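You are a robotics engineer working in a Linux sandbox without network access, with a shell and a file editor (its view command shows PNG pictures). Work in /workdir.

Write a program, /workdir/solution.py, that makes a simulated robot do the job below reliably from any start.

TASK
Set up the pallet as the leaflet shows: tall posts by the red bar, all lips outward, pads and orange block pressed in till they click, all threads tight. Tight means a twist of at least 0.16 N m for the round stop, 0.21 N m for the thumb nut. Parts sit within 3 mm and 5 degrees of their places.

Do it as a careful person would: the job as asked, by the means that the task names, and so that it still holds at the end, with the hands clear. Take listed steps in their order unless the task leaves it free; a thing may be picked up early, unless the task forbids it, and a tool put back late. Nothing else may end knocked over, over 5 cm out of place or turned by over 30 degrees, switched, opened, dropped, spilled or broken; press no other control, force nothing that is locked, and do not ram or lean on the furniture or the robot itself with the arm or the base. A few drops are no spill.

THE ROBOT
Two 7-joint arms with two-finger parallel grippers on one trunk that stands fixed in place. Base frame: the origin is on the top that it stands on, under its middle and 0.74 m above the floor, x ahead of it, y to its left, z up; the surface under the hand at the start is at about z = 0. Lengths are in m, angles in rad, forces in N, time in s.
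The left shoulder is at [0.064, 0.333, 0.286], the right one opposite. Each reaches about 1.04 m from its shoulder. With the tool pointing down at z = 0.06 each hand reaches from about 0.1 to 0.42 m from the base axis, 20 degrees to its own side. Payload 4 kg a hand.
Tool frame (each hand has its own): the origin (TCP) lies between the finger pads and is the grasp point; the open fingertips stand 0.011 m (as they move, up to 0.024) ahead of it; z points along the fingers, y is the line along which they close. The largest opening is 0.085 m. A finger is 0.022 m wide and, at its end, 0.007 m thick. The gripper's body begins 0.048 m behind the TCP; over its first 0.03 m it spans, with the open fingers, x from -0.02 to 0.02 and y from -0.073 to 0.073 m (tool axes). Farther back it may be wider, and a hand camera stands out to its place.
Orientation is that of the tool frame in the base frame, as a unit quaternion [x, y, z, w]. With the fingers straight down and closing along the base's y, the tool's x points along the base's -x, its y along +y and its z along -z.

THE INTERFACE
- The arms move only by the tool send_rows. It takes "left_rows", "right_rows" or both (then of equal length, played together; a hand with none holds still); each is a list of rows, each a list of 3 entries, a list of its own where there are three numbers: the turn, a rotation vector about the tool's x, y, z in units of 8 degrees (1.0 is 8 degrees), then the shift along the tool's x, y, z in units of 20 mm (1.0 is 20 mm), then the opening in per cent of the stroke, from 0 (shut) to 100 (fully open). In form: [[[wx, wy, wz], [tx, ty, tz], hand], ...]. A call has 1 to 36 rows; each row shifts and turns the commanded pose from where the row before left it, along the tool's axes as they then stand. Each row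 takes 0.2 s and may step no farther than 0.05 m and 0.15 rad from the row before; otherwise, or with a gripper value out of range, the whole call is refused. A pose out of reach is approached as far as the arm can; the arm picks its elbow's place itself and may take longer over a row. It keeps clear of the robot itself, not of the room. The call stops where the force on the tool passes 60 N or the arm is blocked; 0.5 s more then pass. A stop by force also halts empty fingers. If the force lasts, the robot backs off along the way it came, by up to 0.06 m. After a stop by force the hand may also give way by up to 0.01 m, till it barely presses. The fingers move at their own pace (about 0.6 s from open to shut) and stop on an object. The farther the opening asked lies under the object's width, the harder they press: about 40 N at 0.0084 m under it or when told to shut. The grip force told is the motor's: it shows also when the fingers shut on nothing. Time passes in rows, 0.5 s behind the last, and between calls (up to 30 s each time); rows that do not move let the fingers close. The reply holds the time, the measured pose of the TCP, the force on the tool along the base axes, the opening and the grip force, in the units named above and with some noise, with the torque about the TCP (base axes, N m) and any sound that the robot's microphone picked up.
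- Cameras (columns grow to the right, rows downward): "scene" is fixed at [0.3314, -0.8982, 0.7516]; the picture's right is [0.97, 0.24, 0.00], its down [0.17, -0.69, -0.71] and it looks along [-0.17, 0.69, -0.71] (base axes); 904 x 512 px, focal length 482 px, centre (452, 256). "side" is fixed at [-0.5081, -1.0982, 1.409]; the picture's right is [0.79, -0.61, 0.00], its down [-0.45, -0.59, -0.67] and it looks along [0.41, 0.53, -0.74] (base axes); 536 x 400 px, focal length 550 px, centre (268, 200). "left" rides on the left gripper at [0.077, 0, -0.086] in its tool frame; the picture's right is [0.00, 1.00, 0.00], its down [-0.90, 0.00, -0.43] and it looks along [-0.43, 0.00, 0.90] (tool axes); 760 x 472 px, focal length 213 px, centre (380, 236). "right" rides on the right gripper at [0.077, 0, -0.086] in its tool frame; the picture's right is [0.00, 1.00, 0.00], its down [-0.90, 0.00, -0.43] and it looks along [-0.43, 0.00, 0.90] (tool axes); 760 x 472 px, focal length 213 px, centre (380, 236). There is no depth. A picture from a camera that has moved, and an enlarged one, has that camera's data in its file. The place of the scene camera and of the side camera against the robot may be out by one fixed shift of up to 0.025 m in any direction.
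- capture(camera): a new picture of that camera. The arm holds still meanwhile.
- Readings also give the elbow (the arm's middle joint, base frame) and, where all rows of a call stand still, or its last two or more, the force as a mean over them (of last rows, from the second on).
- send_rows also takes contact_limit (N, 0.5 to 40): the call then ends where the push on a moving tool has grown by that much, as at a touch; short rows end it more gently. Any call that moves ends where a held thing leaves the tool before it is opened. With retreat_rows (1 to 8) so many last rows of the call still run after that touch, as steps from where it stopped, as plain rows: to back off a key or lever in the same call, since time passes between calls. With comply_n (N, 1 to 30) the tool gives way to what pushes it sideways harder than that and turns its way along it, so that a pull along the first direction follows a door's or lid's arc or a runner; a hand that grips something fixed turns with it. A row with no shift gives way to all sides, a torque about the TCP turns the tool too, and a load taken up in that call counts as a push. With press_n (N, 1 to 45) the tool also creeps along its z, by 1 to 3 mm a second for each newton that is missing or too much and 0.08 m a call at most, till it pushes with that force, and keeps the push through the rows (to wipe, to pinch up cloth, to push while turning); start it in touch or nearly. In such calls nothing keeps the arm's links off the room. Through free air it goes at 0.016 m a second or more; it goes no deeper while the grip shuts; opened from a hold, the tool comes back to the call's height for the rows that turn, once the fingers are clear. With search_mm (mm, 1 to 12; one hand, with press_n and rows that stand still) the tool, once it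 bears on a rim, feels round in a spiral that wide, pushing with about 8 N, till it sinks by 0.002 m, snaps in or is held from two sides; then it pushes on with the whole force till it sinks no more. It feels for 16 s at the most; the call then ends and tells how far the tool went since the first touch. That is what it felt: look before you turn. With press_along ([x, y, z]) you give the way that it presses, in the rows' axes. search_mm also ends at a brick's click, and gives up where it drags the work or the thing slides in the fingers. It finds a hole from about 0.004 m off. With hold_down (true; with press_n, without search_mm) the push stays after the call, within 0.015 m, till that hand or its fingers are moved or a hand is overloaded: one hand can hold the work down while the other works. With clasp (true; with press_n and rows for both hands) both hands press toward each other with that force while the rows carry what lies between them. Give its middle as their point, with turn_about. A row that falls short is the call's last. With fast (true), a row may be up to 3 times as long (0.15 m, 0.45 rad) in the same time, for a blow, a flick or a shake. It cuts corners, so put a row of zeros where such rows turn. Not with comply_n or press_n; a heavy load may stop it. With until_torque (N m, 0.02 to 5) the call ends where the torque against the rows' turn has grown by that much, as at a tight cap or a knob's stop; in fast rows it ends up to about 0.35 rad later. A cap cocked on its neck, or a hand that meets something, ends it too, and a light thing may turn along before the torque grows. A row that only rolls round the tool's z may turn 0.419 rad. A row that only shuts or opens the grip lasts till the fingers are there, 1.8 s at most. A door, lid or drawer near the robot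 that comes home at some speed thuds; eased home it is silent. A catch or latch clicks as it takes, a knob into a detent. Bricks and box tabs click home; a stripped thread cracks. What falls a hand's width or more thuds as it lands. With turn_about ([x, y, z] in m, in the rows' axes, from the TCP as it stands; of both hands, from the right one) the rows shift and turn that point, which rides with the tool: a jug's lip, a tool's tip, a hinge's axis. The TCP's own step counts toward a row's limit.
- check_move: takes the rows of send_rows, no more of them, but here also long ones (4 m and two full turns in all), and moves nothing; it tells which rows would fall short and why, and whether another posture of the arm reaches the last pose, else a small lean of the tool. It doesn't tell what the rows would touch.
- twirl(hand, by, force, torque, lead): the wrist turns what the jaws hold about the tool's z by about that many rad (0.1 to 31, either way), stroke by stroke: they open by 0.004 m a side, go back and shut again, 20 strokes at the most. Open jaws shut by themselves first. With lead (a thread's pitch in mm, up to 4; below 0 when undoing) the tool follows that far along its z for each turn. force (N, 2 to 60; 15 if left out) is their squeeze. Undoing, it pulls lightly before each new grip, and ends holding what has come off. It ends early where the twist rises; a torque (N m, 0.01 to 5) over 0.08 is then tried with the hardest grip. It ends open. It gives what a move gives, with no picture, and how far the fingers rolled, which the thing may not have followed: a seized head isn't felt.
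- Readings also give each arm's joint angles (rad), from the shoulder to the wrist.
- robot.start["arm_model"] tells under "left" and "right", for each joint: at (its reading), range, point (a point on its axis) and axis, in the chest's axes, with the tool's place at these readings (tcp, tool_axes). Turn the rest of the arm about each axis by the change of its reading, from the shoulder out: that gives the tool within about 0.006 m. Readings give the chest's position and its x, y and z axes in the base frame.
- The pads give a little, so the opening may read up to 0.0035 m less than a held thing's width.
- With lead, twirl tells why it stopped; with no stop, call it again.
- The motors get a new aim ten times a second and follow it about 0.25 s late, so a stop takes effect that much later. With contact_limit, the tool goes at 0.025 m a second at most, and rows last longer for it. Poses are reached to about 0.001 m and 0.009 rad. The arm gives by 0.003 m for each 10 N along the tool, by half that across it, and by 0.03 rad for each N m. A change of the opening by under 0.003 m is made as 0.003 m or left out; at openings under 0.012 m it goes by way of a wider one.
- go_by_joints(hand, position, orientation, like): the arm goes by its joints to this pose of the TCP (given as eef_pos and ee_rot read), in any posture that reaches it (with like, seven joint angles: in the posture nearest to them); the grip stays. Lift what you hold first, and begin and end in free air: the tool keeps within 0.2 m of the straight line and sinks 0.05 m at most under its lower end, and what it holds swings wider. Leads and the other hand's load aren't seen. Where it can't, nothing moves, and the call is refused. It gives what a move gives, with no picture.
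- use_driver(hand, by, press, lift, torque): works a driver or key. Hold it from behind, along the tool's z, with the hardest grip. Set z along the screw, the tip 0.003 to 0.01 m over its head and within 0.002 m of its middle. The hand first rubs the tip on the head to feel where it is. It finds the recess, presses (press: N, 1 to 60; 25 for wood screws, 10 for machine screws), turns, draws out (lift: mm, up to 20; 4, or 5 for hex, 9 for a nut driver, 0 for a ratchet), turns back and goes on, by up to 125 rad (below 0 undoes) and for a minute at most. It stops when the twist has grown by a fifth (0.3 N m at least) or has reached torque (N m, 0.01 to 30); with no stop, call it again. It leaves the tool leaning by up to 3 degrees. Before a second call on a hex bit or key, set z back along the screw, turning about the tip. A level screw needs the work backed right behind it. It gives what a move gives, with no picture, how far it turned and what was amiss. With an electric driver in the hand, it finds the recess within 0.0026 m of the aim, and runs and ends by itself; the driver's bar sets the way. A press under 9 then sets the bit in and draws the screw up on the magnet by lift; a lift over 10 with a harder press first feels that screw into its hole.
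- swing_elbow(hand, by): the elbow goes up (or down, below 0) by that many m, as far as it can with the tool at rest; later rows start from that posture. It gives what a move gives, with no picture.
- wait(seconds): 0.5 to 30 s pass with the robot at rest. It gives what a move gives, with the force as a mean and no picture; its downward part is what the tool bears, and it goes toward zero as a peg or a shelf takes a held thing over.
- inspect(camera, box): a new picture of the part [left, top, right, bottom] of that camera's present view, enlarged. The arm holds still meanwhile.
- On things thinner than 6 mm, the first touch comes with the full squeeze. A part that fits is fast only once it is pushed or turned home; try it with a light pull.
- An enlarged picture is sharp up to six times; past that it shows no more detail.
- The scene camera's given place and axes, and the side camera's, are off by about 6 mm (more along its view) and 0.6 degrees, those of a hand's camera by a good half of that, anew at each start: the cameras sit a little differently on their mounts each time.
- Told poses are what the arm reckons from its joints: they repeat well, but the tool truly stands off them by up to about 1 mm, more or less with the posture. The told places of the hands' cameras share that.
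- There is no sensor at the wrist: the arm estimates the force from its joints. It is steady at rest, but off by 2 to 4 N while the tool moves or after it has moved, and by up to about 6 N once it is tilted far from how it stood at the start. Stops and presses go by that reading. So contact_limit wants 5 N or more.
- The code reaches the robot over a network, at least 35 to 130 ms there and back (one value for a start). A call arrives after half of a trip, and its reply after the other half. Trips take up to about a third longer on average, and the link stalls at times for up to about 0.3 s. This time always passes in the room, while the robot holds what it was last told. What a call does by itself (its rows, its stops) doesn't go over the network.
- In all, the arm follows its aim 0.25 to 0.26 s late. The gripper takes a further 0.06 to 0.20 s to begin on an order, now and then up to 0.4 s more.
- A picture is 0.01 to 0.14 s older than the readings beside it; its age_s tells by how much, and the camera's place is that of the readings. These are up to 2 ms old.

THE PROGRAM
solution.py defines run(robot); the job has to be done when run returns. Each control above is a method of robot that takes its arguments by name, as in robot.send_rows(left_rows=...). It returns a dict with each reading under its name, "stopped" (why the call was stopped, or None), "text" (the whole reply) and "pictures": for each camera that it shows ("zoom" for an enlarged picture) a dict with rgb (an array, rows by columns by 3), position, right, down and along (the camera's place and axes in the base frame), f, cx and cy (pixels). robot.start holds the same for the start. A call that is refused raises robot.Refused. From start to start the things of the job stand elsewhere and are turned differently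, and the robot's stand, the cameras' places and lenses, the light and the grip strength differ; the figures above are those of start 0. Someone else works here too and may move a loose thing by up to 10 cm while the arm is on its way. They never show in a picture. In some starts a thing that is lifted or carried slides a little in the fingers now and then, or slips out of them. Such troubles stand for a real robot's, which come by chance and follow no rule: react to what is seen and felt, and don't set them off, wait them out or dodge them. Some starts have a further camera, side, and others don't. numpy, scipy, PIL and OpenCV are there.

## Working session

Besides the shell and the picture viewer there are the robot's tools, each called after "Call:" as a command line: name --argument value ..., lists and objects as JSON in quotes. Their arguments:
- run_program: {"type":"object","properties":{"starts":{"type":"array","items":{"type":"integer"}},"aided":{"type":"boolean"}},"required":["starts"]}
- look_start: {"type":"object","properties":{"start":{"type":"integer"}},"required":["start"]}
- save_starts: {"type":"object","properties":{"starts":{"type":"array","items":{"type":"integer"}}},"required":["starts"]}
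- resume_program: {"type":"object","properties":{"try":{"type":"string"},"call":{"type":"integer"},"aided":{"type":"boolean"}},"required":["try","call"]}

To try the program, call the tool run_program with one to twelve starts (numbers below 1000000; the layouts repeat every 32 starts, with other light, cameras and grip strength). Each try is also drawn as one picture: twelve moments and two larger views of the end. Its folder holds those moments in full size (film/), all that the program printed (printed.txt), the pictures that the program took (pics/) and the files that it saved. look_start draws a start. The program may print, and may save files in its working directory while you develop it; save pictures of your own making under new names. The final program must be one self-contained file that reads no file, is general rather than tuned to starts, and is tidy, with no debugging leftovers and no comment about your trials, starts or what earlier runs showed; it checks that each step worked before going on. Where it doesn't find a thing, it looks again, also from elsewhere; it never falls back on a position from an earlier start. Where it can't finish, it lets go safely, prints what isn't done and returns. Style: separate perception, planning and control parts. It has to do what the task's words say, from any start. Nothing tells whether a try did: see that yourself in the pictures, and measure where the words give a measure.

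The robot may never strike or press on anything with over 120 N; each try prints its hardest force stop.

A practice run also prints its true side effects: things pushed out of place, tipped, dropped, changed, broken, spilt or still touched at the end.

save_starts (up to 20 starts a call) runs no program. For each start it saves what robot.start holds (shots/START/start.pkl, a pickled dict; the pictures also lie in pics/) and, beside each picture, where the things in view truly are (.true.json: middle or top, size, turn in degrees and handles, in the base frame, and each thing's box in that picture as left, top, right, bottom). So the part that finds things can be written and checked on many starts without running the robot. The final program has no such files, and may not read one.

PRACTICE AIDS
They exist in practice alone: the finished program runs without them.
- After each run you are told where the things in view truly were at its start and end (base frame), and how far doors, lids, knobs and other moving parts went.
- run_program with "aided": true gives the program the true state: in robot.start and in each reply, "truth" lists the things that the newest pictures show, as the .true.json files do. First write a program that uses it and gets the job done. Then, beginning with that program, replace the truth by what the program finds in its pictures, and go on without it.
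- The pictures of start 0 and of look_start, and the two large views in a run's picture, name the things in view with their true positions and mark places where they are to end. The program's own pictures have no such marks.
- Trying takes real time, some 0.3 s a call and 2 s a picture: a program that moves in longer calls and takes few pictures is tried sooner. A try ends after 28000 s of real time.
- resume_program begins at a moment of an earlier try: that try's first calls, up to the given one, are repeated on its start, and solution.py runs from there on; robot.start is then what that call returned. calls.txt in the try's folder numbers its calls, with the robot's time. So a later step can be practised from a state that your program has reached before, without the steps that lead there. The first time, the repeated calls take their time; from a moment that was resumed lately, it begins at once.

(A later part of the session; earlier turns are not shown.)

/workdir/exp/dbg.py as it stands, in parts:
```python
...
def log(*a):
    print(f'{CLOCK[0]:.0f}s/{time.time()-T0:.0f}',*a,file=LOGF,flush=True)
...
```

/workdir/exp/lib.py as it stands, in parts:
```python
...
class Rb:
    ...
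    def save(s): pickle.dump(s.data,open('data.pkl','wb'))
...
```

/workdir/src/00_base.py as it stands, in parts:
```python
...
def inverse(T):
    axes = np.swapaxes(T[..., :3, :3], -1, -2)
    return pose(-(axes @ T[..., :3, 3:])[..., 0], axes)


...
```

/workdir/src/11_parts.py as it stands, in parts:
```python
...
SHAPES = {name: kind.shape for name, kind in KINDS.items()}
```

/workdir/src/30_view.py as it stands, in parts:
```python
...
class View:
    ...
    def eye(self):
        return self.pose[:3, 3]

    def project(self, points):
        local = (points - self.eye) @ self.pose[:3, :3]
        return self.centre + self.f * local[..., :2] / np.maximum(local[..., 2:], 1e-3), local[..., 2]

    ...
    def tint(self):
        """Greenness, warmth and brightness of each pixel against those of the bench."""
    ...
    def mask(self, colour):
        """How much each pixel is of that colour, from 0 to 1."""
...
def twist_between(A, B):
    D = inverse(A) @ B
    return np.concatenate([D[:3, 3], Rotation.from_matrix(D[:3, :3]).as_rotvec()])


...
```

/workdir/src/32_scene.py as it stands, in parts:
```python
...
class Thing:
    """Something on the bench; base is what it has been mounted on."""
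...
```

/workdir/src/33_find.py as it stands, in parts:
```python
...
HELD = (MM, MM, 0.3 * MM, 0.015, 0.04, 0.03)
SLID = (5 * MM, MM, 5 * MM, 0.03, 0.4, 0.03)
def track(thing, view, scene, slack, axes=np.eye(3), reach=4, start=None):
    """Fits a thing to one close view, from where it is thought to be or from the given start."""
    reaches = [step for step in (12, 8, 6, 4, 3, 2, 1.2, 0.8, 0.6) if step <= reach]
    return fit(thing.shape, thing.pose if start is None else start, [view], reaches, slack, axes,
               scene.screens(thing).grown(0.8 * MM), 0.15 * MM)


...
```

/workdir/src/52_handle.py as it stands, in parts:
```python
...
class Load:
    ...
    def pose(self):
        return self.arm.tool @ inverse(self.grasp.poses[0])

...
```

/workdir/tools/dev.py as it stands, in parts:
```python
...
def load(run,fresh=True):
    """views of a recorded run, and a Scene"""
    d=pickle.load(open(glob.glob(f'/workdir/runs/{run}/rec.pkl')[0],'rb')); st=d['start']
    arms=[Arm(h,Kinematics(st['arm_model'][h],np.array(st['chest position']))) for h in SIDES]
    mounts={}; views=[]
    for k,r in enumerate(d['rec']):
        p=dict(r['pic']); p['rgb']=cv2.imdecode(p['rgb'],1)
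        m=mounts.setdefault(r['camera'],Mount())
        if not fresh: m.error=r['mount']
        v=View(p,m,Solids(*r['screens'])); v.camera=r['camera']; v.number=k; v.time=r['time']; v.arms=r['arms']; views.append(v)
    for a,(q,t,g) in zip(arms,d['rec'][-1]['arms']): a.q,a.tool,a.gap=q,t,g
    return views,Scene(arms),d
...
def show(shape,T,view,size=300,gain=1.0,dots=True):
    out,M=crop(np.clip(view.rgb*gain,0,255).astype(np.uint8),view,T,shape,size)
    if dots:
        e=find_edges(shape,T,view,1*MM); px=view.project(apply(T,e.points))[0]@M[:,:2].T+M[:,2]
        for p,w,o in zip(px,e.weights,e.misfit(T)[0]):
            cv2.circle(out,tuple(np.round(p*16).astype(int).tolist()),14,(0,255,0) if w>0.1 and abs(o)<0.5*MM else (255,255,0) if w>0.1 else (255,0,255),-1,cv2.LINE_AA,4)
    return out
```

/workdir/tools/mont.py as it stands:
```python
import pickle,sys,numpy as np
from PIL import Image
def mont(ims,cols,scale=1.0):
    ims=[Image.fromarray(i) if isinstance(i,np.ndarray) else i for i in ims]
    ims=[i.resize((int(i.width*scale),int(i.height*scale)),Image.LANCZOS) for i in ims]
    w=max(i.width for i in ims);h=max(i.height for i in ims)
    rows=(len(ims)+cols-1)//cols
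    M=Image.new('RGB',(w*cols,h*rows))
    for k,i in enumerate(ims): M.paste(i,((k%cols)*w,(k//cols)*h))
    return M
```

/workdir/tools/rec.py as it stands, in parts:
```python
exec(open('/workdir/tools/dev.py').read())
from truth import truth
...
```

```bash
cd /workdir; grep -v " hop \|flips" runs/014_start12/log.txt | awk '!/twirl None/' | cut -c1-170 | sed -n '1,125p'
```

```text
59s/26 large leaflet 0.83 [549.2  23.   -0. ][  -0.     0.  -103.6]
59s/27 large deck 0.96 [282.7 107.   26. ][ -0.    0.  -83.8]
92s/39 calibrated [283.8 106.   26.2][ -0.   0. -84.] 0.97 [ 0.5 -0.4  4.9  3.2 -2.1 -2.4]
126s/53 calibrated [282.9 107.   26.4][ -0.  -0. -84.] 0.97 [-1.2  5.5 -0.1  3.8 -2.2  3.5]
126s/54 large pad board 0.84 [ 284.3 -196.    -0. ][ 0.  -0.  86.4]
126s/54 large post holder 0.94 [272.1 371.9   0. ][0.  0.  4.1]
126s/56 spots [('red', [356, -127, 37]), ('cream', [490, 356, 35]), ('cream', [442, 424, 35]), ('cream', [325, 509, 32]), ('cream', [136, -228, 25]), ('cream', [233, 323,
218s/112 found bar 0.97 [ 356.2 -126.2   24. ][-180.     0.   178.8] [33, 45, 54, 77]
218s/114 found tall post 0.84 [488.1 356.2  12. ][-0.  -0.  48.8] [41, 60, 71]
218s/117 found tall post 0.91 [440.5 423.6  12. ][-0.  -0.  92.5] [42, 52, 61, 72]
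218s/119 found short post 0.95 [324.1 507.3  12. ][  0.   0. -18.] [43, 62, 73]
218s/122 found stop 0.86 [ 160.6 -213.5   17.4][-90.    6.5 115.6] [34, 46, 55, 64]
218s/124 found short post 0.94 [230.1 323.9  18. ][  0.   0. -86.] [44, 53, 63]
218s/125 found block 0.95 [ 337.9 -266.2   14. ][ 0.  -0.  86.5] [35, 47, 56, 65, 78]
218s/125 found nut 0.93 [ 431.8 -295.5    0. ][   0.     0.  -104.1] [48, 66, 79]
218s/125 found nut 0.94 [ 306.8 -369.5    0. ][  0.   -0.  -50.2] [36, 49, 67, 80]
218s/126 found pad 0.92 [ 373.2 -326.4    8. ][-0.   0.  93.8] [37, 50, 68, 81]
218s/126 found pad 0.96 [ 94.1 -48.3   8. ][-0.  -0.  87.3] [38, 57, 74]
218s/127 found pad 0.95 [ 148.2 -137.3    8. ][ -0.    0.  -85.9] [39, 51, 58, 69, 75]
218s/127 found pad 0.78 [ 103.7 -212.9    7.7][-2.6  8.  86.9] [40, 59, 70, 76]
218s/127 ===== block
218s/128 plan left direct cost 0.9 grasp [ 0.   0.  28.2][180.   0. 180.] 0.2 pick 0.3
243s/134 confirm block 0.93 83 [ 0.1 -0.1 -0.2  0.1 14.1  0.5]
246s/135 descent None [-0.2  0.3  0.4 -4.9  5.9  1.4] [0.3 0.2 1.4]
249s/136 gripped block 23.9 [ 0.46 -2.25  2.29]
252s/138 in hand 0.87 84 [-0.3  0.4  0.1 -0.3  9.   2.3] 23.9
258s/140 in hand 0.89 85 [-0.1  0.1  0.1 -0.1  4.6  1.2] 23.9
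258s/141 locate deck 0.96 86 [ 0.1 -0.1  0.3  0.1 -0.1 -0.2]
261s/142 in hand 0.86 87 [ 0.1 -0.2  0.1  0.6  8.5 -2.3] 23.9
261s/142 locate deck 0.95 87 [-0.2  0.3  0.1  0.  -0.3  0.2]
264s/144 press 7 {} off [ 0.4 -0.3  1.5] [ 1.53 -1.46  2.26]  None
267s/145 press 7 {} off [ 0.5 -0.4  1.3] [ 1.12 -1.01  6.82]  None
269s/146 press 20 {} off [ 0.3 -0.1  0.3] [-0.44  1.91 18.3 ] snap None
274s/148 locate deck 0.96 88 [ 0.1 -0.4  0.4 -0.1 -0.  -0.2]
274s/148 on seat block 0.89 88 [  -0.2    0.1   -0.3  -10.6    0.2 3140.8]
274s/148 ===== bar
274s/149 plan right direct cost 0.3 grasp [ 0.   0.  19.2][180.   0.  90.] 0.1 pick 0.1
291s/154 confirm bar 0.96 90 [-1.1 -0.8  0.3  7.   0.  -0.2]
294s/155 descent None [-0.4 -0.5  0.4  0.1 -4.2 -0.8] [ 2.1 -0.4  0.9]
297s/156 gripped bar 23.9 [ 0.73 -0.05 -0.9 ]
300s/158 in hand 0.92 91 [ 0.2 -0.8  0.4 -0.6 -1.2 -0.5] 23.9
305s/160 in hand 0.92 92 [-0.1  1.3  0.1  0.5 -5.3 -1.1] 23.9
305s/161 locate deck 0.93 93 [ 1.   0.8  0.1  0.3 -0.1  0.2]
308s/162 in hand 0.93 94 [ 0.  -0.2  0.1 -0.7 -2.4  0.6] 23.9
308s/162 locate deck 0.94 94 [-0.1  0.3  0.1  0.4  0.1  0.5]
312s/164 press 7 {} off [ 0.2  0.3 11.8] [ 0.17  1.05 -0.46]  None
314s/165 press 7 {} off [-0.3  0.8 -0.3] [-0.14 -1.9   3.24]  None
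316s/166 press 7 {} off [-0.2  0.8 -0.3] [-0.93 -3.23  6.81]  None
322s/168 locate deck 0.94 95 [ 0.1 -0.3  0.1  0.2 -0.1 -0.4]
322s/168 on seat bar 0.87 95 [  -0.4   -0.1   -0.6 3139.1    1.2    7.2]
322s/168 ===== nut
322s/168 plan left direct cost 1.1 grasp [ 2.4 -5.9 34.2][180.   15.  -67.5] 0.5 pick 0.3
343s/174 confirm nut 0.87 97 [ 0.2  0.2  0.  -2.3 -0.9 -0.5]
346s/175 descent None [ 0.1  1.3 -0.2  0.9 -2.1 -4. ] [ 2.4 -2.4  0.9]
348s/176 gripped nut 27.6 [ 1.01 -1.9   0.75]
352s/178 in hand 0.91 98 [-0.5 -0.3 -0.1  0.4 -0.4 -1.7] 27.6
364s/183 in hand 0.93 99 [-0.5 -0.  -0.  -0.3  6.3  1.2] 27.6
364s/183 locate deck 0.95 100 [-1.  -0.3  0.2  0.2  0.2 -0. ]
366s/185 in hand 0.91 101 [-0.2  0.1  0.   0.2 -3.1 -0.8] 27.6
366s/185 locate deck 0.94 101 [ 0.  -0.3  0.3 -0.1  0.2 -0. ]
370s/187 press 7 {} off [0.  0.3 5.7] [0.78 0.03 2.77]  None
372s/188 press 7 {} off [0.  0.3 5.7] [0.58 0.12 6.09]  None
378s/190 locate deck 0.94 102 [ 0.   0.1  0.1  0.1  0.1 -0.6]
378s/190 on seat nut 0.91 102 [    0.     -0.1     6.     -0.5     0.  -1562.8]
393s/195 locate deck 0.96 103 [ 0.6  0.7  0.1  0.1  0.2 -0.1]
393s/195 on seat nut 0.9 103 [-0.  -0.   6.   1.4  1.1 -0.5]
607s/286 twirl the twist at the wrist rose to the torque asked for [-0.8  0.3  3.5] 0.48 42.4 
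620s/291 twirl the twist at the wrist rose to the torque asked for [-0.4 -0.3  3.3] 0.05 41.6 
622s/292 locate deck 0.96 104 [ 0.1 -0.3 -0.2 -0.  -0.2  0.3]
622s/292 on seat nut 0.83 104 [ -0.   -0.1   0.    1.4   0.8 299. ]
622s/292 ===== nut
622s/293 plan right direct cost 0.3 grasp [ 0.  0. 34.][180.    0.  112.5] 0.3 pick 0.0
632s/296 confirm nut 0.84 106 [ 0.7  1.2  0.   0.1 -0.8 -4.4]
635s/296 descent None [ 0.4  0.3 -1.1 -7.  -2.4  3.7] [-0.1  0.  -1.1]
637s/297 gripped nut 27.6 [ 0.34 -0.17  0.42]
641s/299 in hand 0.86 107 [ 0.3  1.4  0.1  1.6 10.5  5.3] 27.6
648s/302 in hand 0.92 108 [-0.1 -0.1  0.1  1.8 -1.7  2.6] 27.6
648s/303 locate deck 0.93 109 [ 0.1  0.4 -0.1  1.1 -0.5  2.9]
651s/304 in hand 0.92 110 [-0.  -0.   0.1  1.2  2.6  2.2] 27.6
651s/304 locate deck 0.91 110 [ 0.   0.1  0.1  1.  -0.1  1.3]
655s/306 press 7 {} off [0.7 0.7 6.4] [-0.16 -2.52  3.63]  None
657s/307 press 7 {} off [0.7 0.7 6.4] [-0.16 -3.89  6.16]  None
663s/309 locate deck 0.94 111 [ 0.  -0.1  0.1  1.  -0.3 -0.1]
663s/309 on seat nut 0.93 111 [-0.   0.1  5.7 -0.5  0.  -5.4]
672s/311 locate deck 0.91 112 [-0.2 -0.3 -0.   0.  -0.  -3.5]
672s/312 on seat nut 0.92 112 [  0.    0.    5.9   0.8   1.5 -11.5]
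883s/404 twirl the twist at the wrist rose to the torque asked for [-0.3 -0.7  2.7] 0.3 41.6 
896s/410 twirl the twist at the wrist rose to the torque asked for [-0.6 -0.2  2.6] 0.31 42.4 
899s/412 locate deck 0.93 113 [-0.  -0.2  0.   0.2  0.2  1. ]
899s/412 on seat nut 0.87 113 [  0.    0.   -0.1   1.1   0.6 274.8]
899s/412 ===== stop
899s/412 plan left [ -37.9 -160.4   17.5][180. -90.   0.] cost 8.1 grasp [  0.  -15.3  25. ][-90.  90.   0.] 0.0 pick 0.2
916s/417 confirm stop 0.88 115 [-0.2  0.2 -0.   9.2 -0.3  0.4]
919s/418 descent None [-0.   0.4 -0.3  6.9 -6.8 -0.9] [ 1.8 -1.1  0.9]
922s/419 gripped stop 34.8 [ 1.98 -1.43  1.3 ]
926s/421 in hand 0.83 116 [-0.2 -0.4 -0.2  0.  -4.9 -2.8] 34.8
938s/426 in hand 0.88 117 [-0.2  1.  -0.3 -0.2  0.9 -2.4] 34.8
941s/427 put [-0.1 -0.4 -0.3 -3.1  0.8  1.2] [ 2.  -1.9  0.3]
946s/429 confirm stop 0.95 119 [-2.6  0.2 -1.2  9.   4.7 -2.4]
946s/430 plan left direct cost 2.7 grasp [ 0.  -9.4 46.9][180.  45. -90.] 0.0 pick 1.1
954s/433 confirm stop 0.96 121 [ 0.2 -0.  -0.4 -2.1 -2.3  0.6]
958s/433 descent None [-0.5  0.6 -0.  -1.4  0.3  5. ] [-1.2 -0.6  0.9]
960s/434 gripped stop 34.8 [ 1.55 -0.02  0.55]
964s/436   firm 0.78 slid 0.82
964s/436 in hand 0.78 122 [  0.   -0.4  -0.2   3.1   8.5 -13.2] 34.8
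975s/441 in hand 0.81 123 [-0.5  0.2  0.2 -1.6 -8.8  6.7] 34.8
975s/441 locate deck 0.87 124 [-0.6 -0.2  0.3 -0.5 -0.3  0.9]
978s/443   firm 0.73 slid 0.74
978s/443 in hand 0.73 125 [-0.2  0.4 -0.3 -0.2  9.8  0.9] 34.8
978s/443 locate deck 0.95 125 [-0.2 -0.3  0.6  0.  -0.1 -1.1]
982s/445 press 7 {} off [0.4 0.2 8.6] [ 3.71 -0.07  1.14]  None
984s/446 press 7 {} off [0.1 0.6 5.2] [ 3.66 -0.18  4.32]  None
986s/447 press 7 {} off [0.1 0.6 5.2] [ 3.53 -0.13  6.35]  None
991s/449 locate deck 0.94 126 [ 0.4 -0.6  0.4 -0.2 -0.5 -1.7]
991s/449 on seat stop 0.77 126 [ -0.    0.    5.4   0.3  -0.4 291.5]
1006s/455 locate deck 0.89 127 [ 0.7  1.   0.3  0.1 -0.4  0.9]
1006s/455 on seat stop 0.9 127 [-0.1 -0.   5.7  0.2  0.7 95.1]
1151s/517 twirl the twist at the wrist rose to the torque asked for [-1.1 -0.9  5.4] 0.18 52.0 
1164s/522 twirl the twist at the wrist rose to the torque asked for [-1.2 -0.4  5.9] 0.12 51.5 
1167s/523 locate deck 0.89 128 [ 0.3 -0.5  0.2  0.1 -0.1 -2.5]
1167s/523 on seat stop 0.89 128 [ -0.1  -0.    0.4  -0.2   0.5 -10.1]
1167s/523 ===== tall post
1167s/523 plan left direct cost 0.0 grasp [ 0.   0.  56.9][180.   0. 180.] 0.0 pick 0.0
1179s/527 confirm tall post 0.94 130 [ 0.5 -0.1 -0.3  2.5 -2.4 -0.4]
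1183s/528 descent None [-0.2 -0.4 -0.   1.1  3.8  3.6] [ 2.6 -2.   0.6]
```

View /workdir/runs/014_start12/film.png

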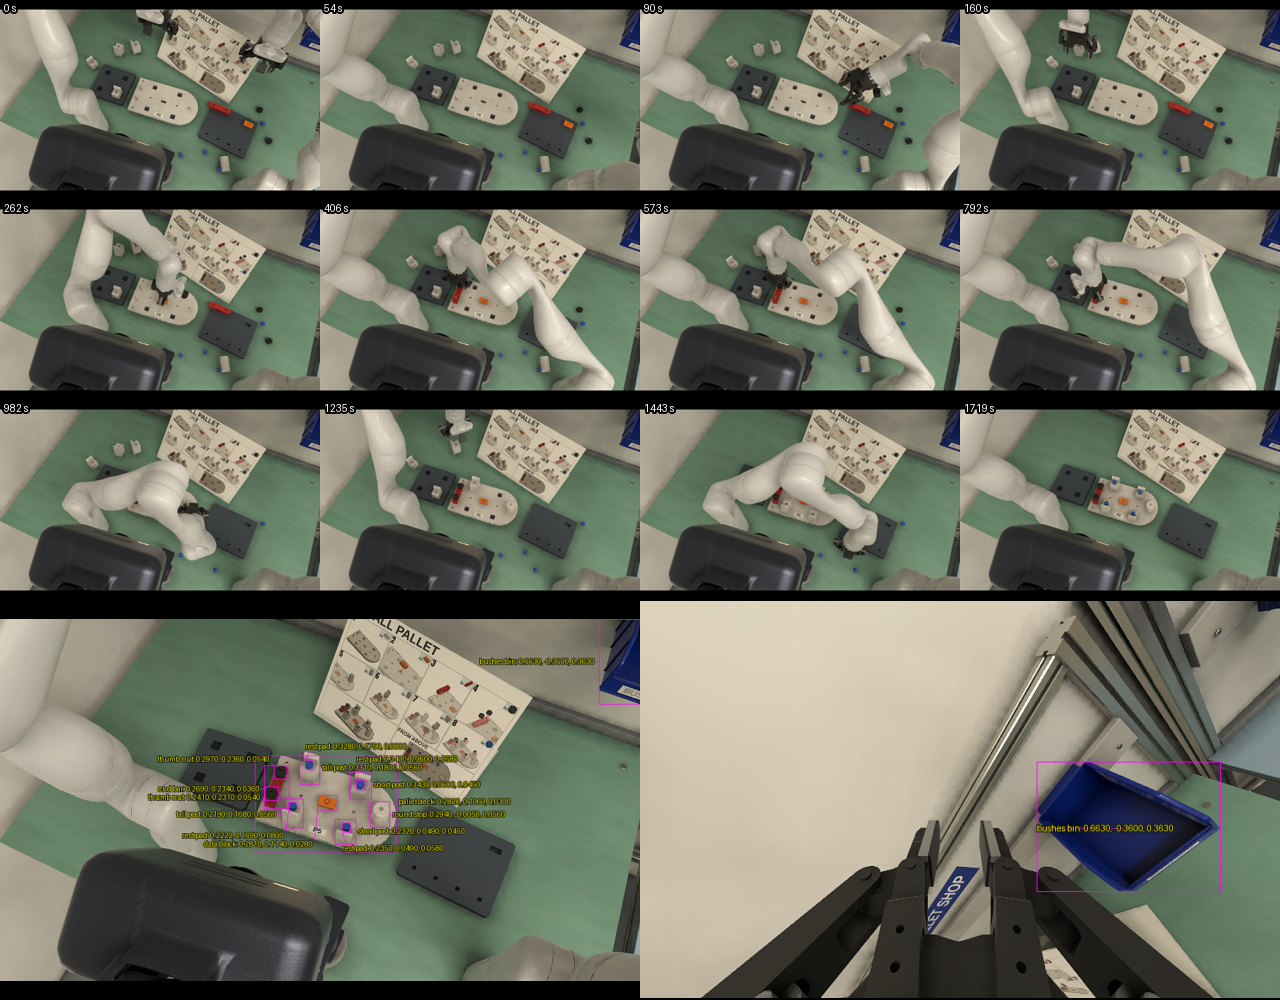

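```bash
cd /workdir && cat > tools/lg.py <<'E'
"""lg.py run [from to] [-a]: the log without the routine lines"""
import sys,re,glob
a=[x for x in sys.argv[1:] if not x.startswith('-')]; full='-a' in sys.argv
lo,hi=(float(a[1]),float(a[2])) if len(a)>2 else (0,1e9)
for d in sorted(glob.glob('/workdir/runs/'+a[0])):
  print('##',d.split('/')[-1]); t=0
  for l in open(d+'/log.txt'):
    m=re.match(r'(\d+)s/\d+ (.*)',l)
    if not m:
        if lo<=t<=hi: print(l.rstrip()[:200])
        continue
    t,r=int(m[1]),m[2]
    if not lo<=t<=hi: continue
    r=re.sub(r'\s+',' ',r).replace('[ ','[').replace(' ]',']').strip()
    w=r.split()
    if w[0]=='flips' and '-f' not in sys.argv: continue
    if w[0]=='hop' and w[-1]=='None' and float(w[3])<0.3 and float(w[5])<5: continue
    if r.startswith('twirl None') and '-t' not in sys.argv: continue
    if not full:
        sc=re.search(r' (-?[01]\.\d+) ',r); s=float(sc[1]) if sc else 1
        if w[0] in('large','calibrated') and s>0.55 or w[0] in('found','confirm') and s>0.78: continue
        if w[0] in('in','locate','on') and s>0.7: continue
        if w[0] in('gripped','put','=====','spots','end','large?','firm') or r.startswith('descent None') or r.startswith('twirl the twist at the wrist rose'): continue
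        if w[0]=='press' and 'search' not in r and r.endswith('None') and w[1]!='30': continue
        if w[0]=='plan' and float(re.search(r'cost (\S+)',r)[1])<10: continue
    print(t,r[:170])
E
python3 tools/lg.py '014_start*'
```

```text
## 014_start1
213 found nut 0.77 [228.4 -347.9 0.][-0. -0. 108.9] [38, 49, 58, 66, 74]
213 found nut 0.43 [406. -328.3 18.5][132.1 5.4 154.3] [50, 67, 75]
289 found nut 0.53 [412.6 -329.2 20.4][138.5 8.9 -160.4] [95, 101, 103]
289 found nut 0.65 [191.5 17.9 19.3][-93.2 -20.5 11.4] [96, 98, 99]
356 found nut 0.55 [186.4 34.3 13.9][-90. -0. -174.3] [112, 114, 118]
356 found nut 0.61 [183.1 142.1 13.1][84.1 20.2 -85.2] [113, 115, 119]
444 stopped stopped in row 8 (right hand): it sank and bears again, or is held from two sides; the commanded pose is now the measured one 0.0242
445 press 9 {'search_mm': 4} off [0.5 0.1 -0.7] [-0.09 -1.21 2.85] stopped in row 8 (right hand): it sank and bears again, or is held from two sides; the commanded pose is no
476 confirm nut 0.68 136 [0.3 -0.1 0. -0.5 -0.2 -0.4]
1140 twirl the grip shut on nothing [-1.6 0.9 11.6] 0.46 0.0
1143 twirl the jaws are shut, and hold nothing [-0. 0.1 11.6] 0.0 0.0
1146 twirl the jaws are shut, and hold nothing [-0. 0.1 11.6] 0.0 0.0
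1149 twirl the jaws are shut, and hold nothing [-0. 0.1 11.6] 0.01 0.0
1152 twirl the jaws are shut, and hold nothing [-0. -0.2 11.7] 0.01 0.0
1155 twirl the jaws are shut, and hold nothing [-0. -0.1 11.7] 0.01 0.0
1158 twirl the jaws are shut, and hold nothing [-0.1 -0.2 11.7] 0.01 0.0
1161 twirl the jaws are shut, and hold nothing [-0.1 -0.1 11.7] 0.0 0.0
1164 twirl the jaws are shut, and hold nothing [-0. -0.1 11.7] 0.01 0.0
1167 twirl the jaws are shut, and hold nothing [-0. -0.1 11.7] 0.01 0.0
1170 twirl the jaws are shut, and hold nothing [0.3 0.6 11.5] 0.01 0.0
1172 twirl the jaws are shut, and hold nothing [0.1 0.2 11.9] 0.01 0.0
1175 twirl the jaws are shut, and hold nothing [0.2 0.2 11.8] 0.0 0.0
1178 twirl the jaws are shut, and hold nothing [0.2 0.2 11.8] 0.0 0.0
1181 twirl the jaws are shut, and hold nothing [-1.1 -0.1 11.8] 0.01 0.0
1184 twirl the jaws are shut, and hold nothing [0.5 -0.2 11.8] 0.01 0.0
1187 twirl the jaws are shut, and hold nothing [0.5 -0.1 11.7] 0.01 0.0
1190 twirl the jaws are shut, and hold nothing [-0.8 0.3 11.6] 0.01 0.0
1193 twirl the jaws are shut, and hold nothing [0.7 -0.1 11.6] 0.01 0.0
1196 twirl the jaws are shut, and hold nothing [-0.4 0.1 11.8] 0.0 0.0
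1199 twirl the jaws are shut, and hold nothing [-0.4 0.1 11.8] 0.0 0.0
1202 twirl the jaws are shut, and hold nothing [0.8 0.4 11.8] 0.01 0.0
1205 twirl the jaws are shut, and hold nothing [-0.2 -0. 11.7] 0.01 0.0
1208 twirl the jaws are shut, and hold nothing [-0.2 -0.1 11.7] 0.01 0.0
1210 twirl the jaws are shut, and hold nothing [-0.1 -0. 11.7] 0.01 0.0
1213 twirl the jaws are shut, and hold nothing [-0.1 -0. 11.7] 0.01 0.0
1216 twirl the jaws are shut, and hold nothing [-0.2 -0.1 11.7] 0.01 0.0
1219 twirl the jaws are shut, and hold nothing [0.8 0.3 11.5] 0.01 0.0
1222 twirl the jaws are shut, and hold nothing [-0.2 -0. 11.4] 0.01 0.0
1225 twirl the jaws are shut, and hold nothing [-0.3 -0.1 11.8] 0.0 0.0
1228 twirl the jaws are shut, and hold nothing [-0.3 -0.1 11.8] 0.0 0.0
1231 twirl the jaws are shut, and hold nothing [1. 0.3 11.5] 0.0 0.0
1234 twirl the jaws are shut, and hold nothing [-0.2 -0.3 11.7] 0.0 0.0
1237 twirl the jaws are shut, and hold nothing [-0.2 -0.3 11.7] 0.0 0.0
1240 twirl the jaws are shut, and hold nothing [-0.3 0.9 11.6] 0.0 0.0
1242 twirl the jaws are shut, and hold nothing [1. 0.1 11.4] 0.0 0.0
1246 twirl the jaws are shut, and hold nothing [-0. -0.1 11.5] 0.0 0.0
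1248 twirl the jaws are shut, and hold nothing [-0. -0.1 11.5] 0.0 0.0
1251 TROUBLE nut the nut does not get tight
1498 stopped stopped in row 8 (left hand): it sank and bears again, or is held from two sides; the commanded pose is now the measured one 0.0343
1499 press 9 {'search_mm': 4} off [1.5 0.7 5.8] [0.94 0.12 0.06] stopped in row 8 (left hand): it sank and bears again, or is held from two sides; the commanded pose is now th
1701 TROUBLE tall post the tall post is not where it was
1729 found tall post 0.09 [497.9 351.4 78.4][174.2 -10.1 -23.2] [175, 176, 177]
1755 found tall post 0.2 [266.6 247.2 30.][40.1 -1.1 105.3] [180, 181, 182]
1793 found tall post 0.02 [368.3 -80.6 35.5][0. 0. 12.6] [191, 194, 197]
1793 found tall post 0.01 [280.4 -193. 52.][47.2 1.8 125.7] [192, 195, 198]
1793 found tall post 0.11 [460.2 -55.5 88.6][174.4 10.6 138.5] [193, 196, 199]
1814 hop left dq 0.36 dp 0.4 None
1825 hop left dq 0.05 dp 15.4 stopped (left hand): the held thing left the tool; the commanded pose is now the measured one
1825 stand the left arm was stopped: stopped (left hand): the held thing left the tool; the commanded pose is now the measured one
1866 found tall post 0.32 [501.2 171.8 37.9][2.5 -8.9 -0.4] [208, 212, 218]
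1866 found tall post 0.14 [39.9 306.3 55.7][102.8 43.3 30.3] [210, 214, 216]
1866 found tall post 0.12 [75.1 145.3 63.6][-171.2 -43.5 1.5] [211, 215, 217]
1866 found tall post 0.24 [409.5 228. 90.][-180. -0. -90.6] [209, 213, 219]
1967 found tall post 0.48 [509.1 184. 33.][-90. -0. 179.4] [229, 234, 239]
1967 found tall post 0.2 [24.3 283.1 118.7][180. -0. -153.8] [226, 230, 236]
1967 found tall post 0.28 [38.1 -9.8 20.9][108.9 90. -142.9] [227, 231, 237]
1967 found tall post 0.28 [650.5 -520.3 82.8][85.6 56.3 177.9] [233, 238]
1967 found tall post 0.02 [310.8 -210.4 71.][47.5 -36.4 -125.6] [228, 232, 235]
2059 found tall post 0.19 [36.1 289.3 30.][-0. -0. 59.4] [246, 247, 248]
2059 found tall post 0.32 [44.3 4.7 17.][28.4 90. 174.] [249, 251, 253]
2059 found tall post 0.2 [701.7 -519.1 16.4][49.1 1.1 -138.2] [250, 252]
2119 found tall post 0.31 [53.9 303.7 84.5][-159.7 -33.5 166.7] [261, 262, 263]
2156 TROUBLE tall post not found: tall post
2289 found tall post 0.57 [152.6 603.6 21.3][90. -0. -90.2] [288, 292, 294]
2289 found tall post 0.55 [20.4 23.8 74.9][180. 0. 145.9] [289, 290, 295]
2340 on seat tall post 0.7 302 [-0. -0.3 -0.4 -12.8 -2.3 -3.4]
2396 stopped stopped in row 8 (left hand): it sank and bears again, or is held from two sides; the commanded pose is now the measured one 0.0339
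2397 press 9 {'search_mm': 4} off [-0.9 2.7 -2.8] [1.76 -0.57 -0.69] stopped in row 8 (left hand): it sank and bears again, or is held from two sides; the commanded pose is no
2663 in hand 0.64 350 [0.5 -1.2 0.1 -0.4 15.4 -0.] 16.8
## 014_start12
218 found pad 0.78 [103.7 -212.9 7.7][-2.6 8. 86.9] [40, 59, 70, 76]
1373 on seat short post 0.65 157 [-0.1 -0.1 1. -20.5 -4.4 -10.5]
1393 TROUBLE pad the pad is not where it was
1531 plan left [91.1 -160.2 9.][180. -90. 0.] cost 16.0 grasp [0. -17.9 8.5][-90. -90. 0.] 0.0 pick 0.7
1580 plan left [91. -120.2 9.][180. -90. 0.] cost 16.0 grasp [0. -17.9 8.5][-90. -90. 0.] 0.0 pick 0.7
1627 plan left [92. -120.2 8.][0. 0. 90.] cost 10.7 grasp [0. -19. 20.7][180. -45. 90.] 2.5 pick 1.1
```

```bash
cd /workdir && python3 tools/lg.py 014_start1 1660 1730 -a; python3 tools/lg.py 014_start1 1080 1141 -a -t | cut -c1-70; python3 tools/lg.py 014_start1 213 213 -a | grep spots; python3 tools/lg.py 014_start12 1340 1720 -a | grep -v "locate\|press 7\|descent"
```

```text
## 014_start1
1664 twirl the twist at the wrist rose to the torque asked for [-0.6 -0.3 5.] 0.19 51.5
1677 twirl the twist at the wrist rose to the torque asked for [-0.4 -0.1 5.] 0.14 51.5
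1680 locate deck 0.89 165 [0.1 -0.1 0.7 0.3 -1.5 -0.2]
1680 on seat stop 0.88 165 [-0.1 0.1 0.8 0.2 -0.4 -74.3]
1680 ===== tall post
1680 plan left direct cost 1.0 grasp [3.2 0. 61.3][180. -15. 180.] 0.0 pick 0.3
1691 confirm tall post 0.92 167 [-0.2 -0. -0.4 2.3 -2.6 4.8]
1695 descent None [-0.6 0. -0.3 -2.1 -2.4 2.6] [-0.3 0.4 -0.1]
1698 gripped tall post 37.8 [-0.35 0.1 -0.17]
1701 TROUBLE tall post the tall post is not where it was
1714 large? leaflet 100 143
1714 large? deck 273 331
1714 large? pad board 34 49
1714 large? post holder 712 980
1714 spots [('cream', [472, 374, 36])]
1729 found tall post 0.09 [497.9 351.4 78.4][174.2 -10.1 -23.2] [175, 176, 177]
## 014_start1
1090 twirl None [-2.4 1.2 7.4] 1.57 41.7
1100 twirl None [-2. 0.2 8.2] 1.56 41.7
1111 twirl None [-1.7 0.9 8.7] 1.58 41.7
1121 twirl None [-2.7 1. 8.4] 1.57 41.7
1140 twirl the grip shut on nothing [-1.6 0.9 11.6] 0.46 0.0
## 014_start12
1342 gripped short post 38.0 [2. 1.64 -0.38]
1345 in hand 0.88 152 [-0.3 0.8 0.2 -2.5 -5.7 -6.1] 38.0
1357 in hand 0.9 153 [1. -1.1 0.2 -2.1 -9.3 -2.3] 38.0
1359 in hand 0.9 154 [-0. -0. 0.2 1.5 -0.5 -0.4] 38.0
1362 in hand 0.9 156 [-0. 0.1 0.1 -1.8 3. -2.5] 38.0
1373 on seat short post 0.65 157 [-0.1 -0.1 1. -20.5 -4.4 -10.5]
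1373 ===== pad
1373 plan left direct cost 2.9 grasp [0. -1.4 28.9][180. -15. 90.] 0.8 pick 0.3
1373 plan left direct cost 1.1 grasp [0. 4. 27.4][180. 0. 90.] 0.3 pick 0.0
1393 TROUBLE pad the pad is not where it was
1412 large? leaflet 1 1
1412 large? deck 175 188
1412 large? pad board 397 429
1412 large? post holder 0 0
1412 spots [('blue', [96, -200, 12])]
1426 found pad 0.87 [97.6 -203.3 9.][-90. 29.9 31.5] [163, 164, 165]
1426 plan left direct cost 2.9 grasp [0. -1.4 28.9][180. -15. 90.] 0.8 pick 0.3
1426 plan left direct cost 1.1 grasp [0. 4. 27.4][180. 0. 90.] 0.3 pick 0.0
1437 confirm pad 0.93 167 [0.1 0.5 -0.1 -1.5 0.3 -1.7]
1443 gripped pad 17.2 [1.63 -1.15 0.57]
1446 in hand 0.81 168 [-0.6 -1. 0. -1.9 5.3 -2.2] 17.2
1461 firm 0.74 slid 0.82
1461 in hand 0.74 169 [0.3 1.7 0.1 1.3 -1.4 1.7] 17.2
1463 firm 0.77 slid 0.82
1463 in hand 0.77 170 [0.5 0.2 0.1 1.5 -0.1 -1.7] 17.2
1466 in hand 0.88 172 [-0.8 0. -0. 1.9 2.3 1.7] 17.9
1474 press 20 {} off [0.8 -0. 0.1] [-0.52 0.22 19.32] snap None
1480 on seat pad 0.9 173 [-0.1 0.1 0.3 0.4 0.3 -3141.2]
1480 ===== pad
1480 plan right direct cost 3.1 grasp [0. -1.4 28.9][180. -15. 90.] 0.8 pick 0.4
1480 plan right direct cost 1.1 grasp [0. 4. 27.4][180. 0. 90.] 0.3 pick 0.0
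1497 confirm pad 0.93 175 [-1.5 -1.7 -0.1 1.2 -0.8 10.]
1503 gripped pad 17.2 [0. 2.44 -2.67]
1506 firm 0.75 slid 0.78
1506 in hand 0.75 176 [-0.2 0.7 0. 0.7 17.8 0.] 17.2
1514 firm 0.76 slid 0.81
1514 in hand 0.76 177 [-0.2 1. -0. 1.8 15.9 -1.] 17.2
1518 firm 0.74 slid 0.75
1518 in hand 0.74 179 [-0.2 0.2 -0. 1.1 8.4 -0.7] 17.2
1526 press 20 {} off [0.4 -0.1 0.6] [1.07 -4. 17.52] snap None
1531 on seat pad 0.93 180 [0. 0. 0.2 0.1 0.3 523.9]
1531 ===== pad
1531 plan left direct cost 2.9 grasp [0. -1.4 28.9][180. -15. 90.] 0.8 pick 0.3
1531 plan left [91.1 -160.2 9.][180. -90. 0.] cost 16.0 grasp [0. -17.9 8.5][-90. -90. 0.] 0.0 pick 0.7
1547 confirm pad 0.93 182 [0.1 0.4 -0. -2.8 0.8 -1.1]
1553 gripped pad 17.2 [1.24 0.5 2.21]
1557 firm 0.65 slid 0.81
1557 in hand 0.81 183 [-3.8 0.4 5.1 8.7 -7.5 2.] 17.2
1562 firm 0.79 slid 0.81
1562 in hand 0.79 184 [0.2 0.3 -0. 2.1 10. 3.7] 17.2
1565 in hand 0.83 186 [-0.4 -0.1 -0.1 2.2 16.3 4.] 17.2
1575 press 20 {} off [1.8 -0. -5.3] [0.5 2.77 18.9] snap None
1580 on seat pad 0.84 187 [-0.1 -0.1 0.1 -0.7 -0.8 3141.3]
1580 ===== pad
1580 plan left [91. -120.2 9.][180. -90. 0.] cost 16.0 grasp [0. -17.9 8.5][-90. -90. 0.] 0.0 pick 0.7
1589 confirm pad 0.83 189 [0.2 -0.1 -0.6 20. 13.1 -0.]
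1595 gripped pad 16.9 [2.08 -0.49 0.87]
1598 firm 0.76 slid 0.82
1598 in hand 0.76 190 [-1.4 -0.2 -0.1 0.5 24. 9.3] 16.9
1617 firm 0.71 slid 0.81
1617 in hand 0.71 191 [-1. -1.4 0. -0.1 27.5 -0.9] 16.9
1619 firm 0.78 slid 0.82
1619 in hand 0.78 192 [0.3 -0.4 0.1 0.2 4.7 -7.4] 16.9
1622 put [-0.3 0.3 -0.3 3.6 6.1 3.7] [2.1 -0.2 0.6]
1627 confirm pad 0.84 194 [0.3 -0.2 0.6 6. -7.2 0.1]
1627 plan left [92. -120.2 8.][0. 0. 90.] cost 10.7 grasp [0. -19. 20.7][180. -45. 90.] 2.5 pick 1.1
1635 confirm pad 0.92 196 [0.2 -0.2 -1.2 0.2 -0.9 -0.1]
1640 gripped pad 16.9 [0.78 -0.99 0.97]
1644 firm 0.76 slid 0.78
1644 in hand 0.76 197 [-0. -1. 0. -1.1 -1.5 -4.8] 16.9
1656 firm 0.76 slid 0.83
1656 in hand 0.76 198 [1.2 1. 0.1 1. -4.2 3.9] 16.9
1658 firm 0.77 slid 0.84
1658 in hand 0.77 199 [-0.1 0.2 0. -0.3 3. -2.] 16.9
1661 put [0.1 -0.7 -0.4 -1.2 -1.6 -1.7] [1.5 0.2 1.5]
1666 confirm pad 0.93 201 [-0.3 -0.6 -0. 1.4 0. 2.5]
1666 plan left direct cost 1.1 grasp [0. 4. 27.4][180. 0. -90.] 0.3 pick 0.0
1679 confirm pad 0.92 203 [-0.5 -0.2 -0.1 0.3 -2.3 0.5]
1685 gripped pad 16.9 [1.46 -1.54 0.75]
1688 firm 0.77 slid 0.82
1688 in hand 0.77 204 [-0.6 0.3 0. 0.5 -0.7 0.1] 16.9
1697 firm 0.75 slid 0.8
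1697 in hand 0.75 205 [0.9 0.8 0.1 1.7 -1.5 -0.8] 16.9
1700 in hand 0.86 207 [-0.4 -0.2 0. 2.2 3.6 -0.9] 17.7
1708 press 20 {} off [0. -0.2 0.5] [2.98 2.88 19.85] snap None
1713 on seat pad 0.92 208 [0.1 -0. 0.2 -0.3 0.2 -1832.6]
1719 end
```

```bash
cd /workdir && export PYTHONPATH=$PYTHONPATH:tools OMP_NUM_THREADS=1; cat > tools/v.py <<'E'
"""v.py run cols scale n1 n2 ... -> view/v.png : recorded views"""
import sys,pickle,cv2,numpy as np
from PIL import Image
run,cols,scale=sys.argv[1],int(sys.argv[2]),float(sys.argv[3])
d=pickle.load(open(f'/workdir/runs/{run}/rec.pkl','rb')); ims=[]
for n in sys.argv[4:]:
    r=d['rec'][int(n)]; im=cv2.imdecode(r['pic']['rgb'],1); im=cv2.resize(im,(int(760*scale),int(472*scale)),interpolation=cv2.INTER_AREA)
    cv2.putText(im,f"{n} t{r['time']:.0f} gap {r['arms'][r['camera']=='right'][2]*1e3:.0f}",(3,14),0,0.45,(255,255,0),1,cv2.LINE_AA); ims.append(im)
while len(ims)%cols: ims.append(ims[0]*0)
Image.fromarray(np.vstack([np.hstack(ims[k:k+cols]) for k in range(0,len(ims),cols)])).save('/workdir/view/v.png')
E
python3 tools/v.py 014_start1 4 0.42 166 167 168 169 170 171 175 176 50 67 75 96; grep -n "^ *\(8[0-9][0-9]\) " runs/014_start1/calls.txt | awk '$2>1695 && $2<1705' 
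```

```text
(no output)
```

View /workdir/view/v.png

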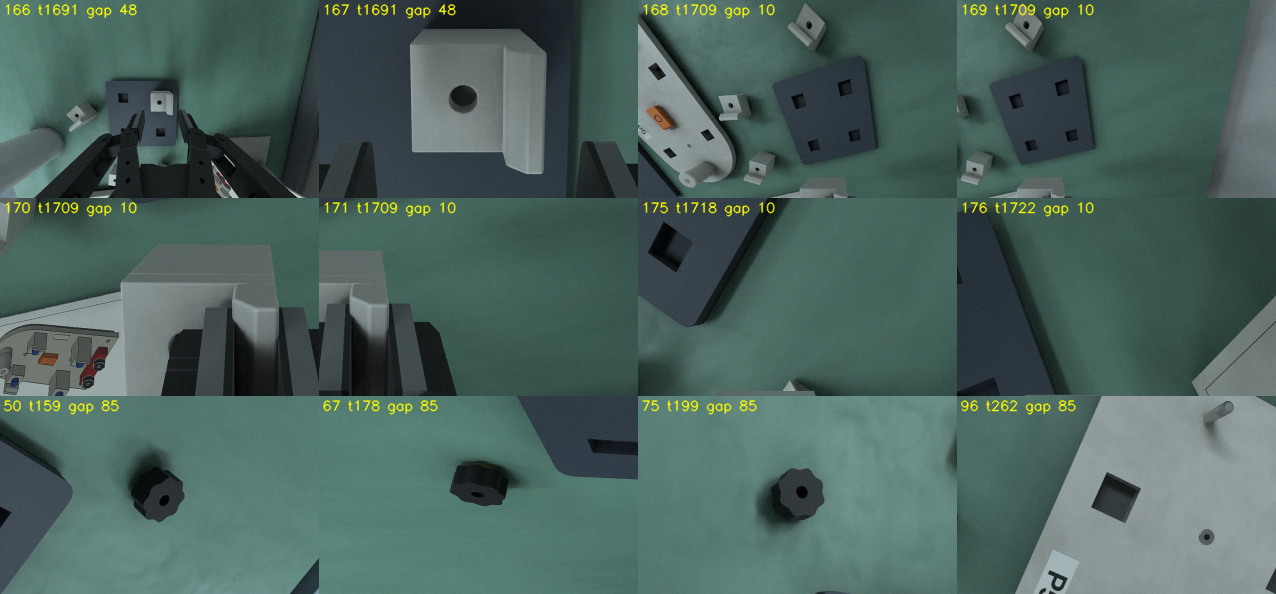

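```bash
cd /workdir && export PYTHONPATH=$PYTHONPATH:tools OMP_NUM_THREADS=1; cat > /tmp/d2.py <<'E'
exec(open('/workdir/tools/dev.py').read())
views,sc,d=load('014_start1',False)
ims=[]
for n in (50,67,75):
    v=views[n]; t=v.tint(); m=v.mask('black')
    P=np.array([[0.411,-0.322,0.012]]); c=v.project(P)[0][0].astype(int)
    print(n,v.camera,v.mount.bench,[ (v.rgb[c[1]+dy,c[0]+dx].tolist(),t[c[1]+dy,c[0]+dx].round(2).tolist()) for dx,dy in((25,0),(-25,10),(0,-20))])
    ims+= [cv2.resize((m*255).astype(np.uint8)[...,None].repeat(3,2),None,fx=.42,fy=.42)]
views,sc,d=load('014_start12',False)
for n in (168,169,172,183,190,191,198,204,207): ims.append(cv2.resize(views[n].rgb,None,fx=.42,fy=.42,interpolation=cv2.INTER_AREA))
mont(ims,4,1).save('view/v.png')
E
python3 /tmp/d2.py
```

```text
50 left [ 0.197 -0.267  4.73 ] [([44, 47, 51], [-0.1899999976158142, 0.12999999523162842, -0.7599999904632568]), ([50, 54, 57], [-0.1899999976158142, 0.10999999940395355, -0.699999988079071]), ([47, 54, 55], [-0.15000000596046448, 0.10000000149011612, -0.7699999809265137])]
67 left [ 0.236 -0.299  4.701] [([35, 38, 40], [-0.20000000298023224, 0.1599999964237213, -0.9599999785423279]), ([36, 41, 43], [-0.18000000715255737, 0.17000000178813934, -0.9300000071525574]), ([18, 24, 23], [-0.09000000357627869, 0.09000000357627869, -1.6299999952316284])]
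75 left [ 0.188 -0.257  4.766] [([52, 58, 61], [-0.1599999964237213, 0.10000000149011612, -0.6600000262260437]), ([53, 60, 60], [-0.14000000059604645, 0.10999999940395355, -0.7099999785423279]), ([51, 57, 59], [-0.15000000596046448, 0.10999999940395355, -0.6800000071525574])]
```

View /workdir/view/v.png

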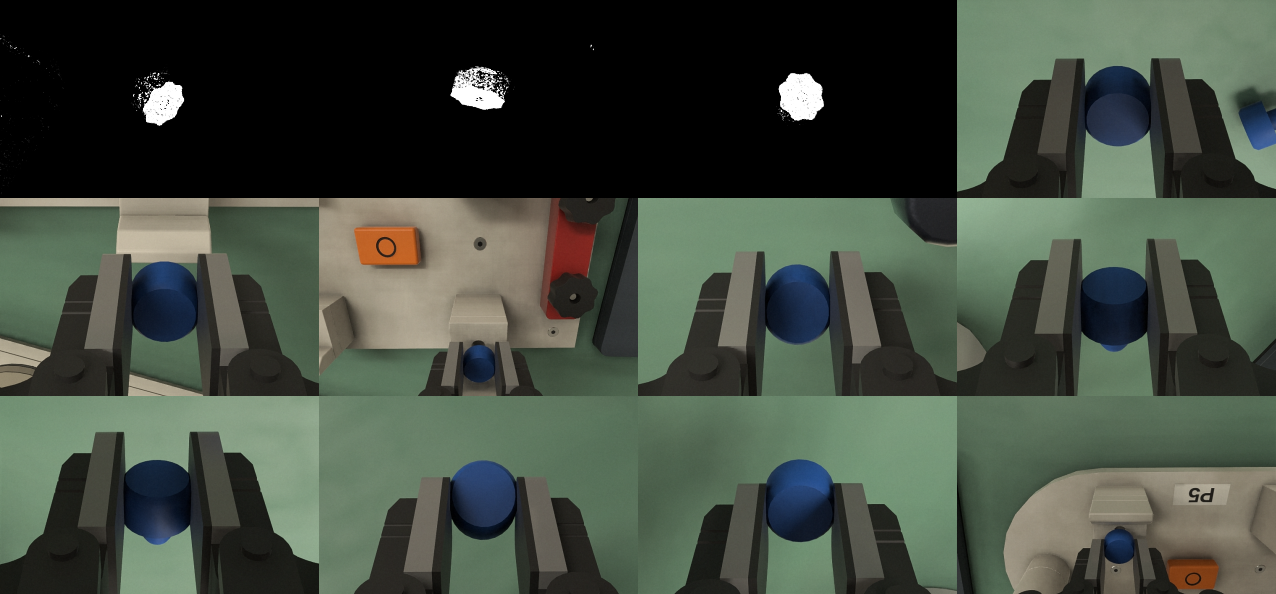

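```bash
cd /workdir && export PYTHONPATH=$PYTHONPATH:tools OMP_NUM_THREADS=1; cat > /tmp/d2.py <<'E'
exec(open('/workdir/tools/dev.py').read())
views,sc,d=load('014_start12',False)
ims=[]
sh=SHAPES['pad']
for n,g in ((168,pose((0,.004,.0274),Rotation.from_euler('xyz',[180,0,90],degrees=True).as_matrix())),(183,pose((0,-.0014,.0289),Rotation.from_euler('xyz',[180,-15,90],degrees=True).as_matrix())),(204,pose((0,.004,.0274),Rotation.from_euler('xyz',[180,0,-90],degrees=True).as_matrix()))):
    v=views[n]; tool=v.arms[v.camera=='right'][1]; th=Thing('pad',sh,tool@inverse(g)); sc.things=[th]
    T,s=track(th,v,sc,HELD,tool[:3,:3],2); T2,s2=track(th,v,sc,SLID,tool[:3,:3],4)
    print(n,s,s2,(inverse(tool)@T-inverse(g))[:3,3]*1e3,(inverse(tool)@T2-inverse(g))[:3,3]*1e3, twist_between(np.eye(4),v.mount.error)*1e3)
    ims+=[show(sh,T,v,400,1.6),show(sh,T2,v,400,1.6)]
mont(ims[::2]+ims[1::2],3,1).save('view/v.png')
E
python3 /tmp/d2.py
```

```text
168 0.8000085632966127 0.830443605821339 [-0.224 -1.     0.03 ] [-1.913 -0.766  2.037] [-1.172  5.467 -0.086  3.762 -2.199  3.515]
183 0.6794700189043533 0.7852018454953295 [-0.884  0.76   0.011] [-2.768  0.622  2.65 ] [-1.172  5.467 -0.086  3.762 -2.199  3.515]
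204 0.7828172935459563 0.8163676599689129 [0.015 0.106 0.049] [-0.958  0.105  0.854] [-1.172  5.467 -0.086  3.762 -2.199  3.515]
```

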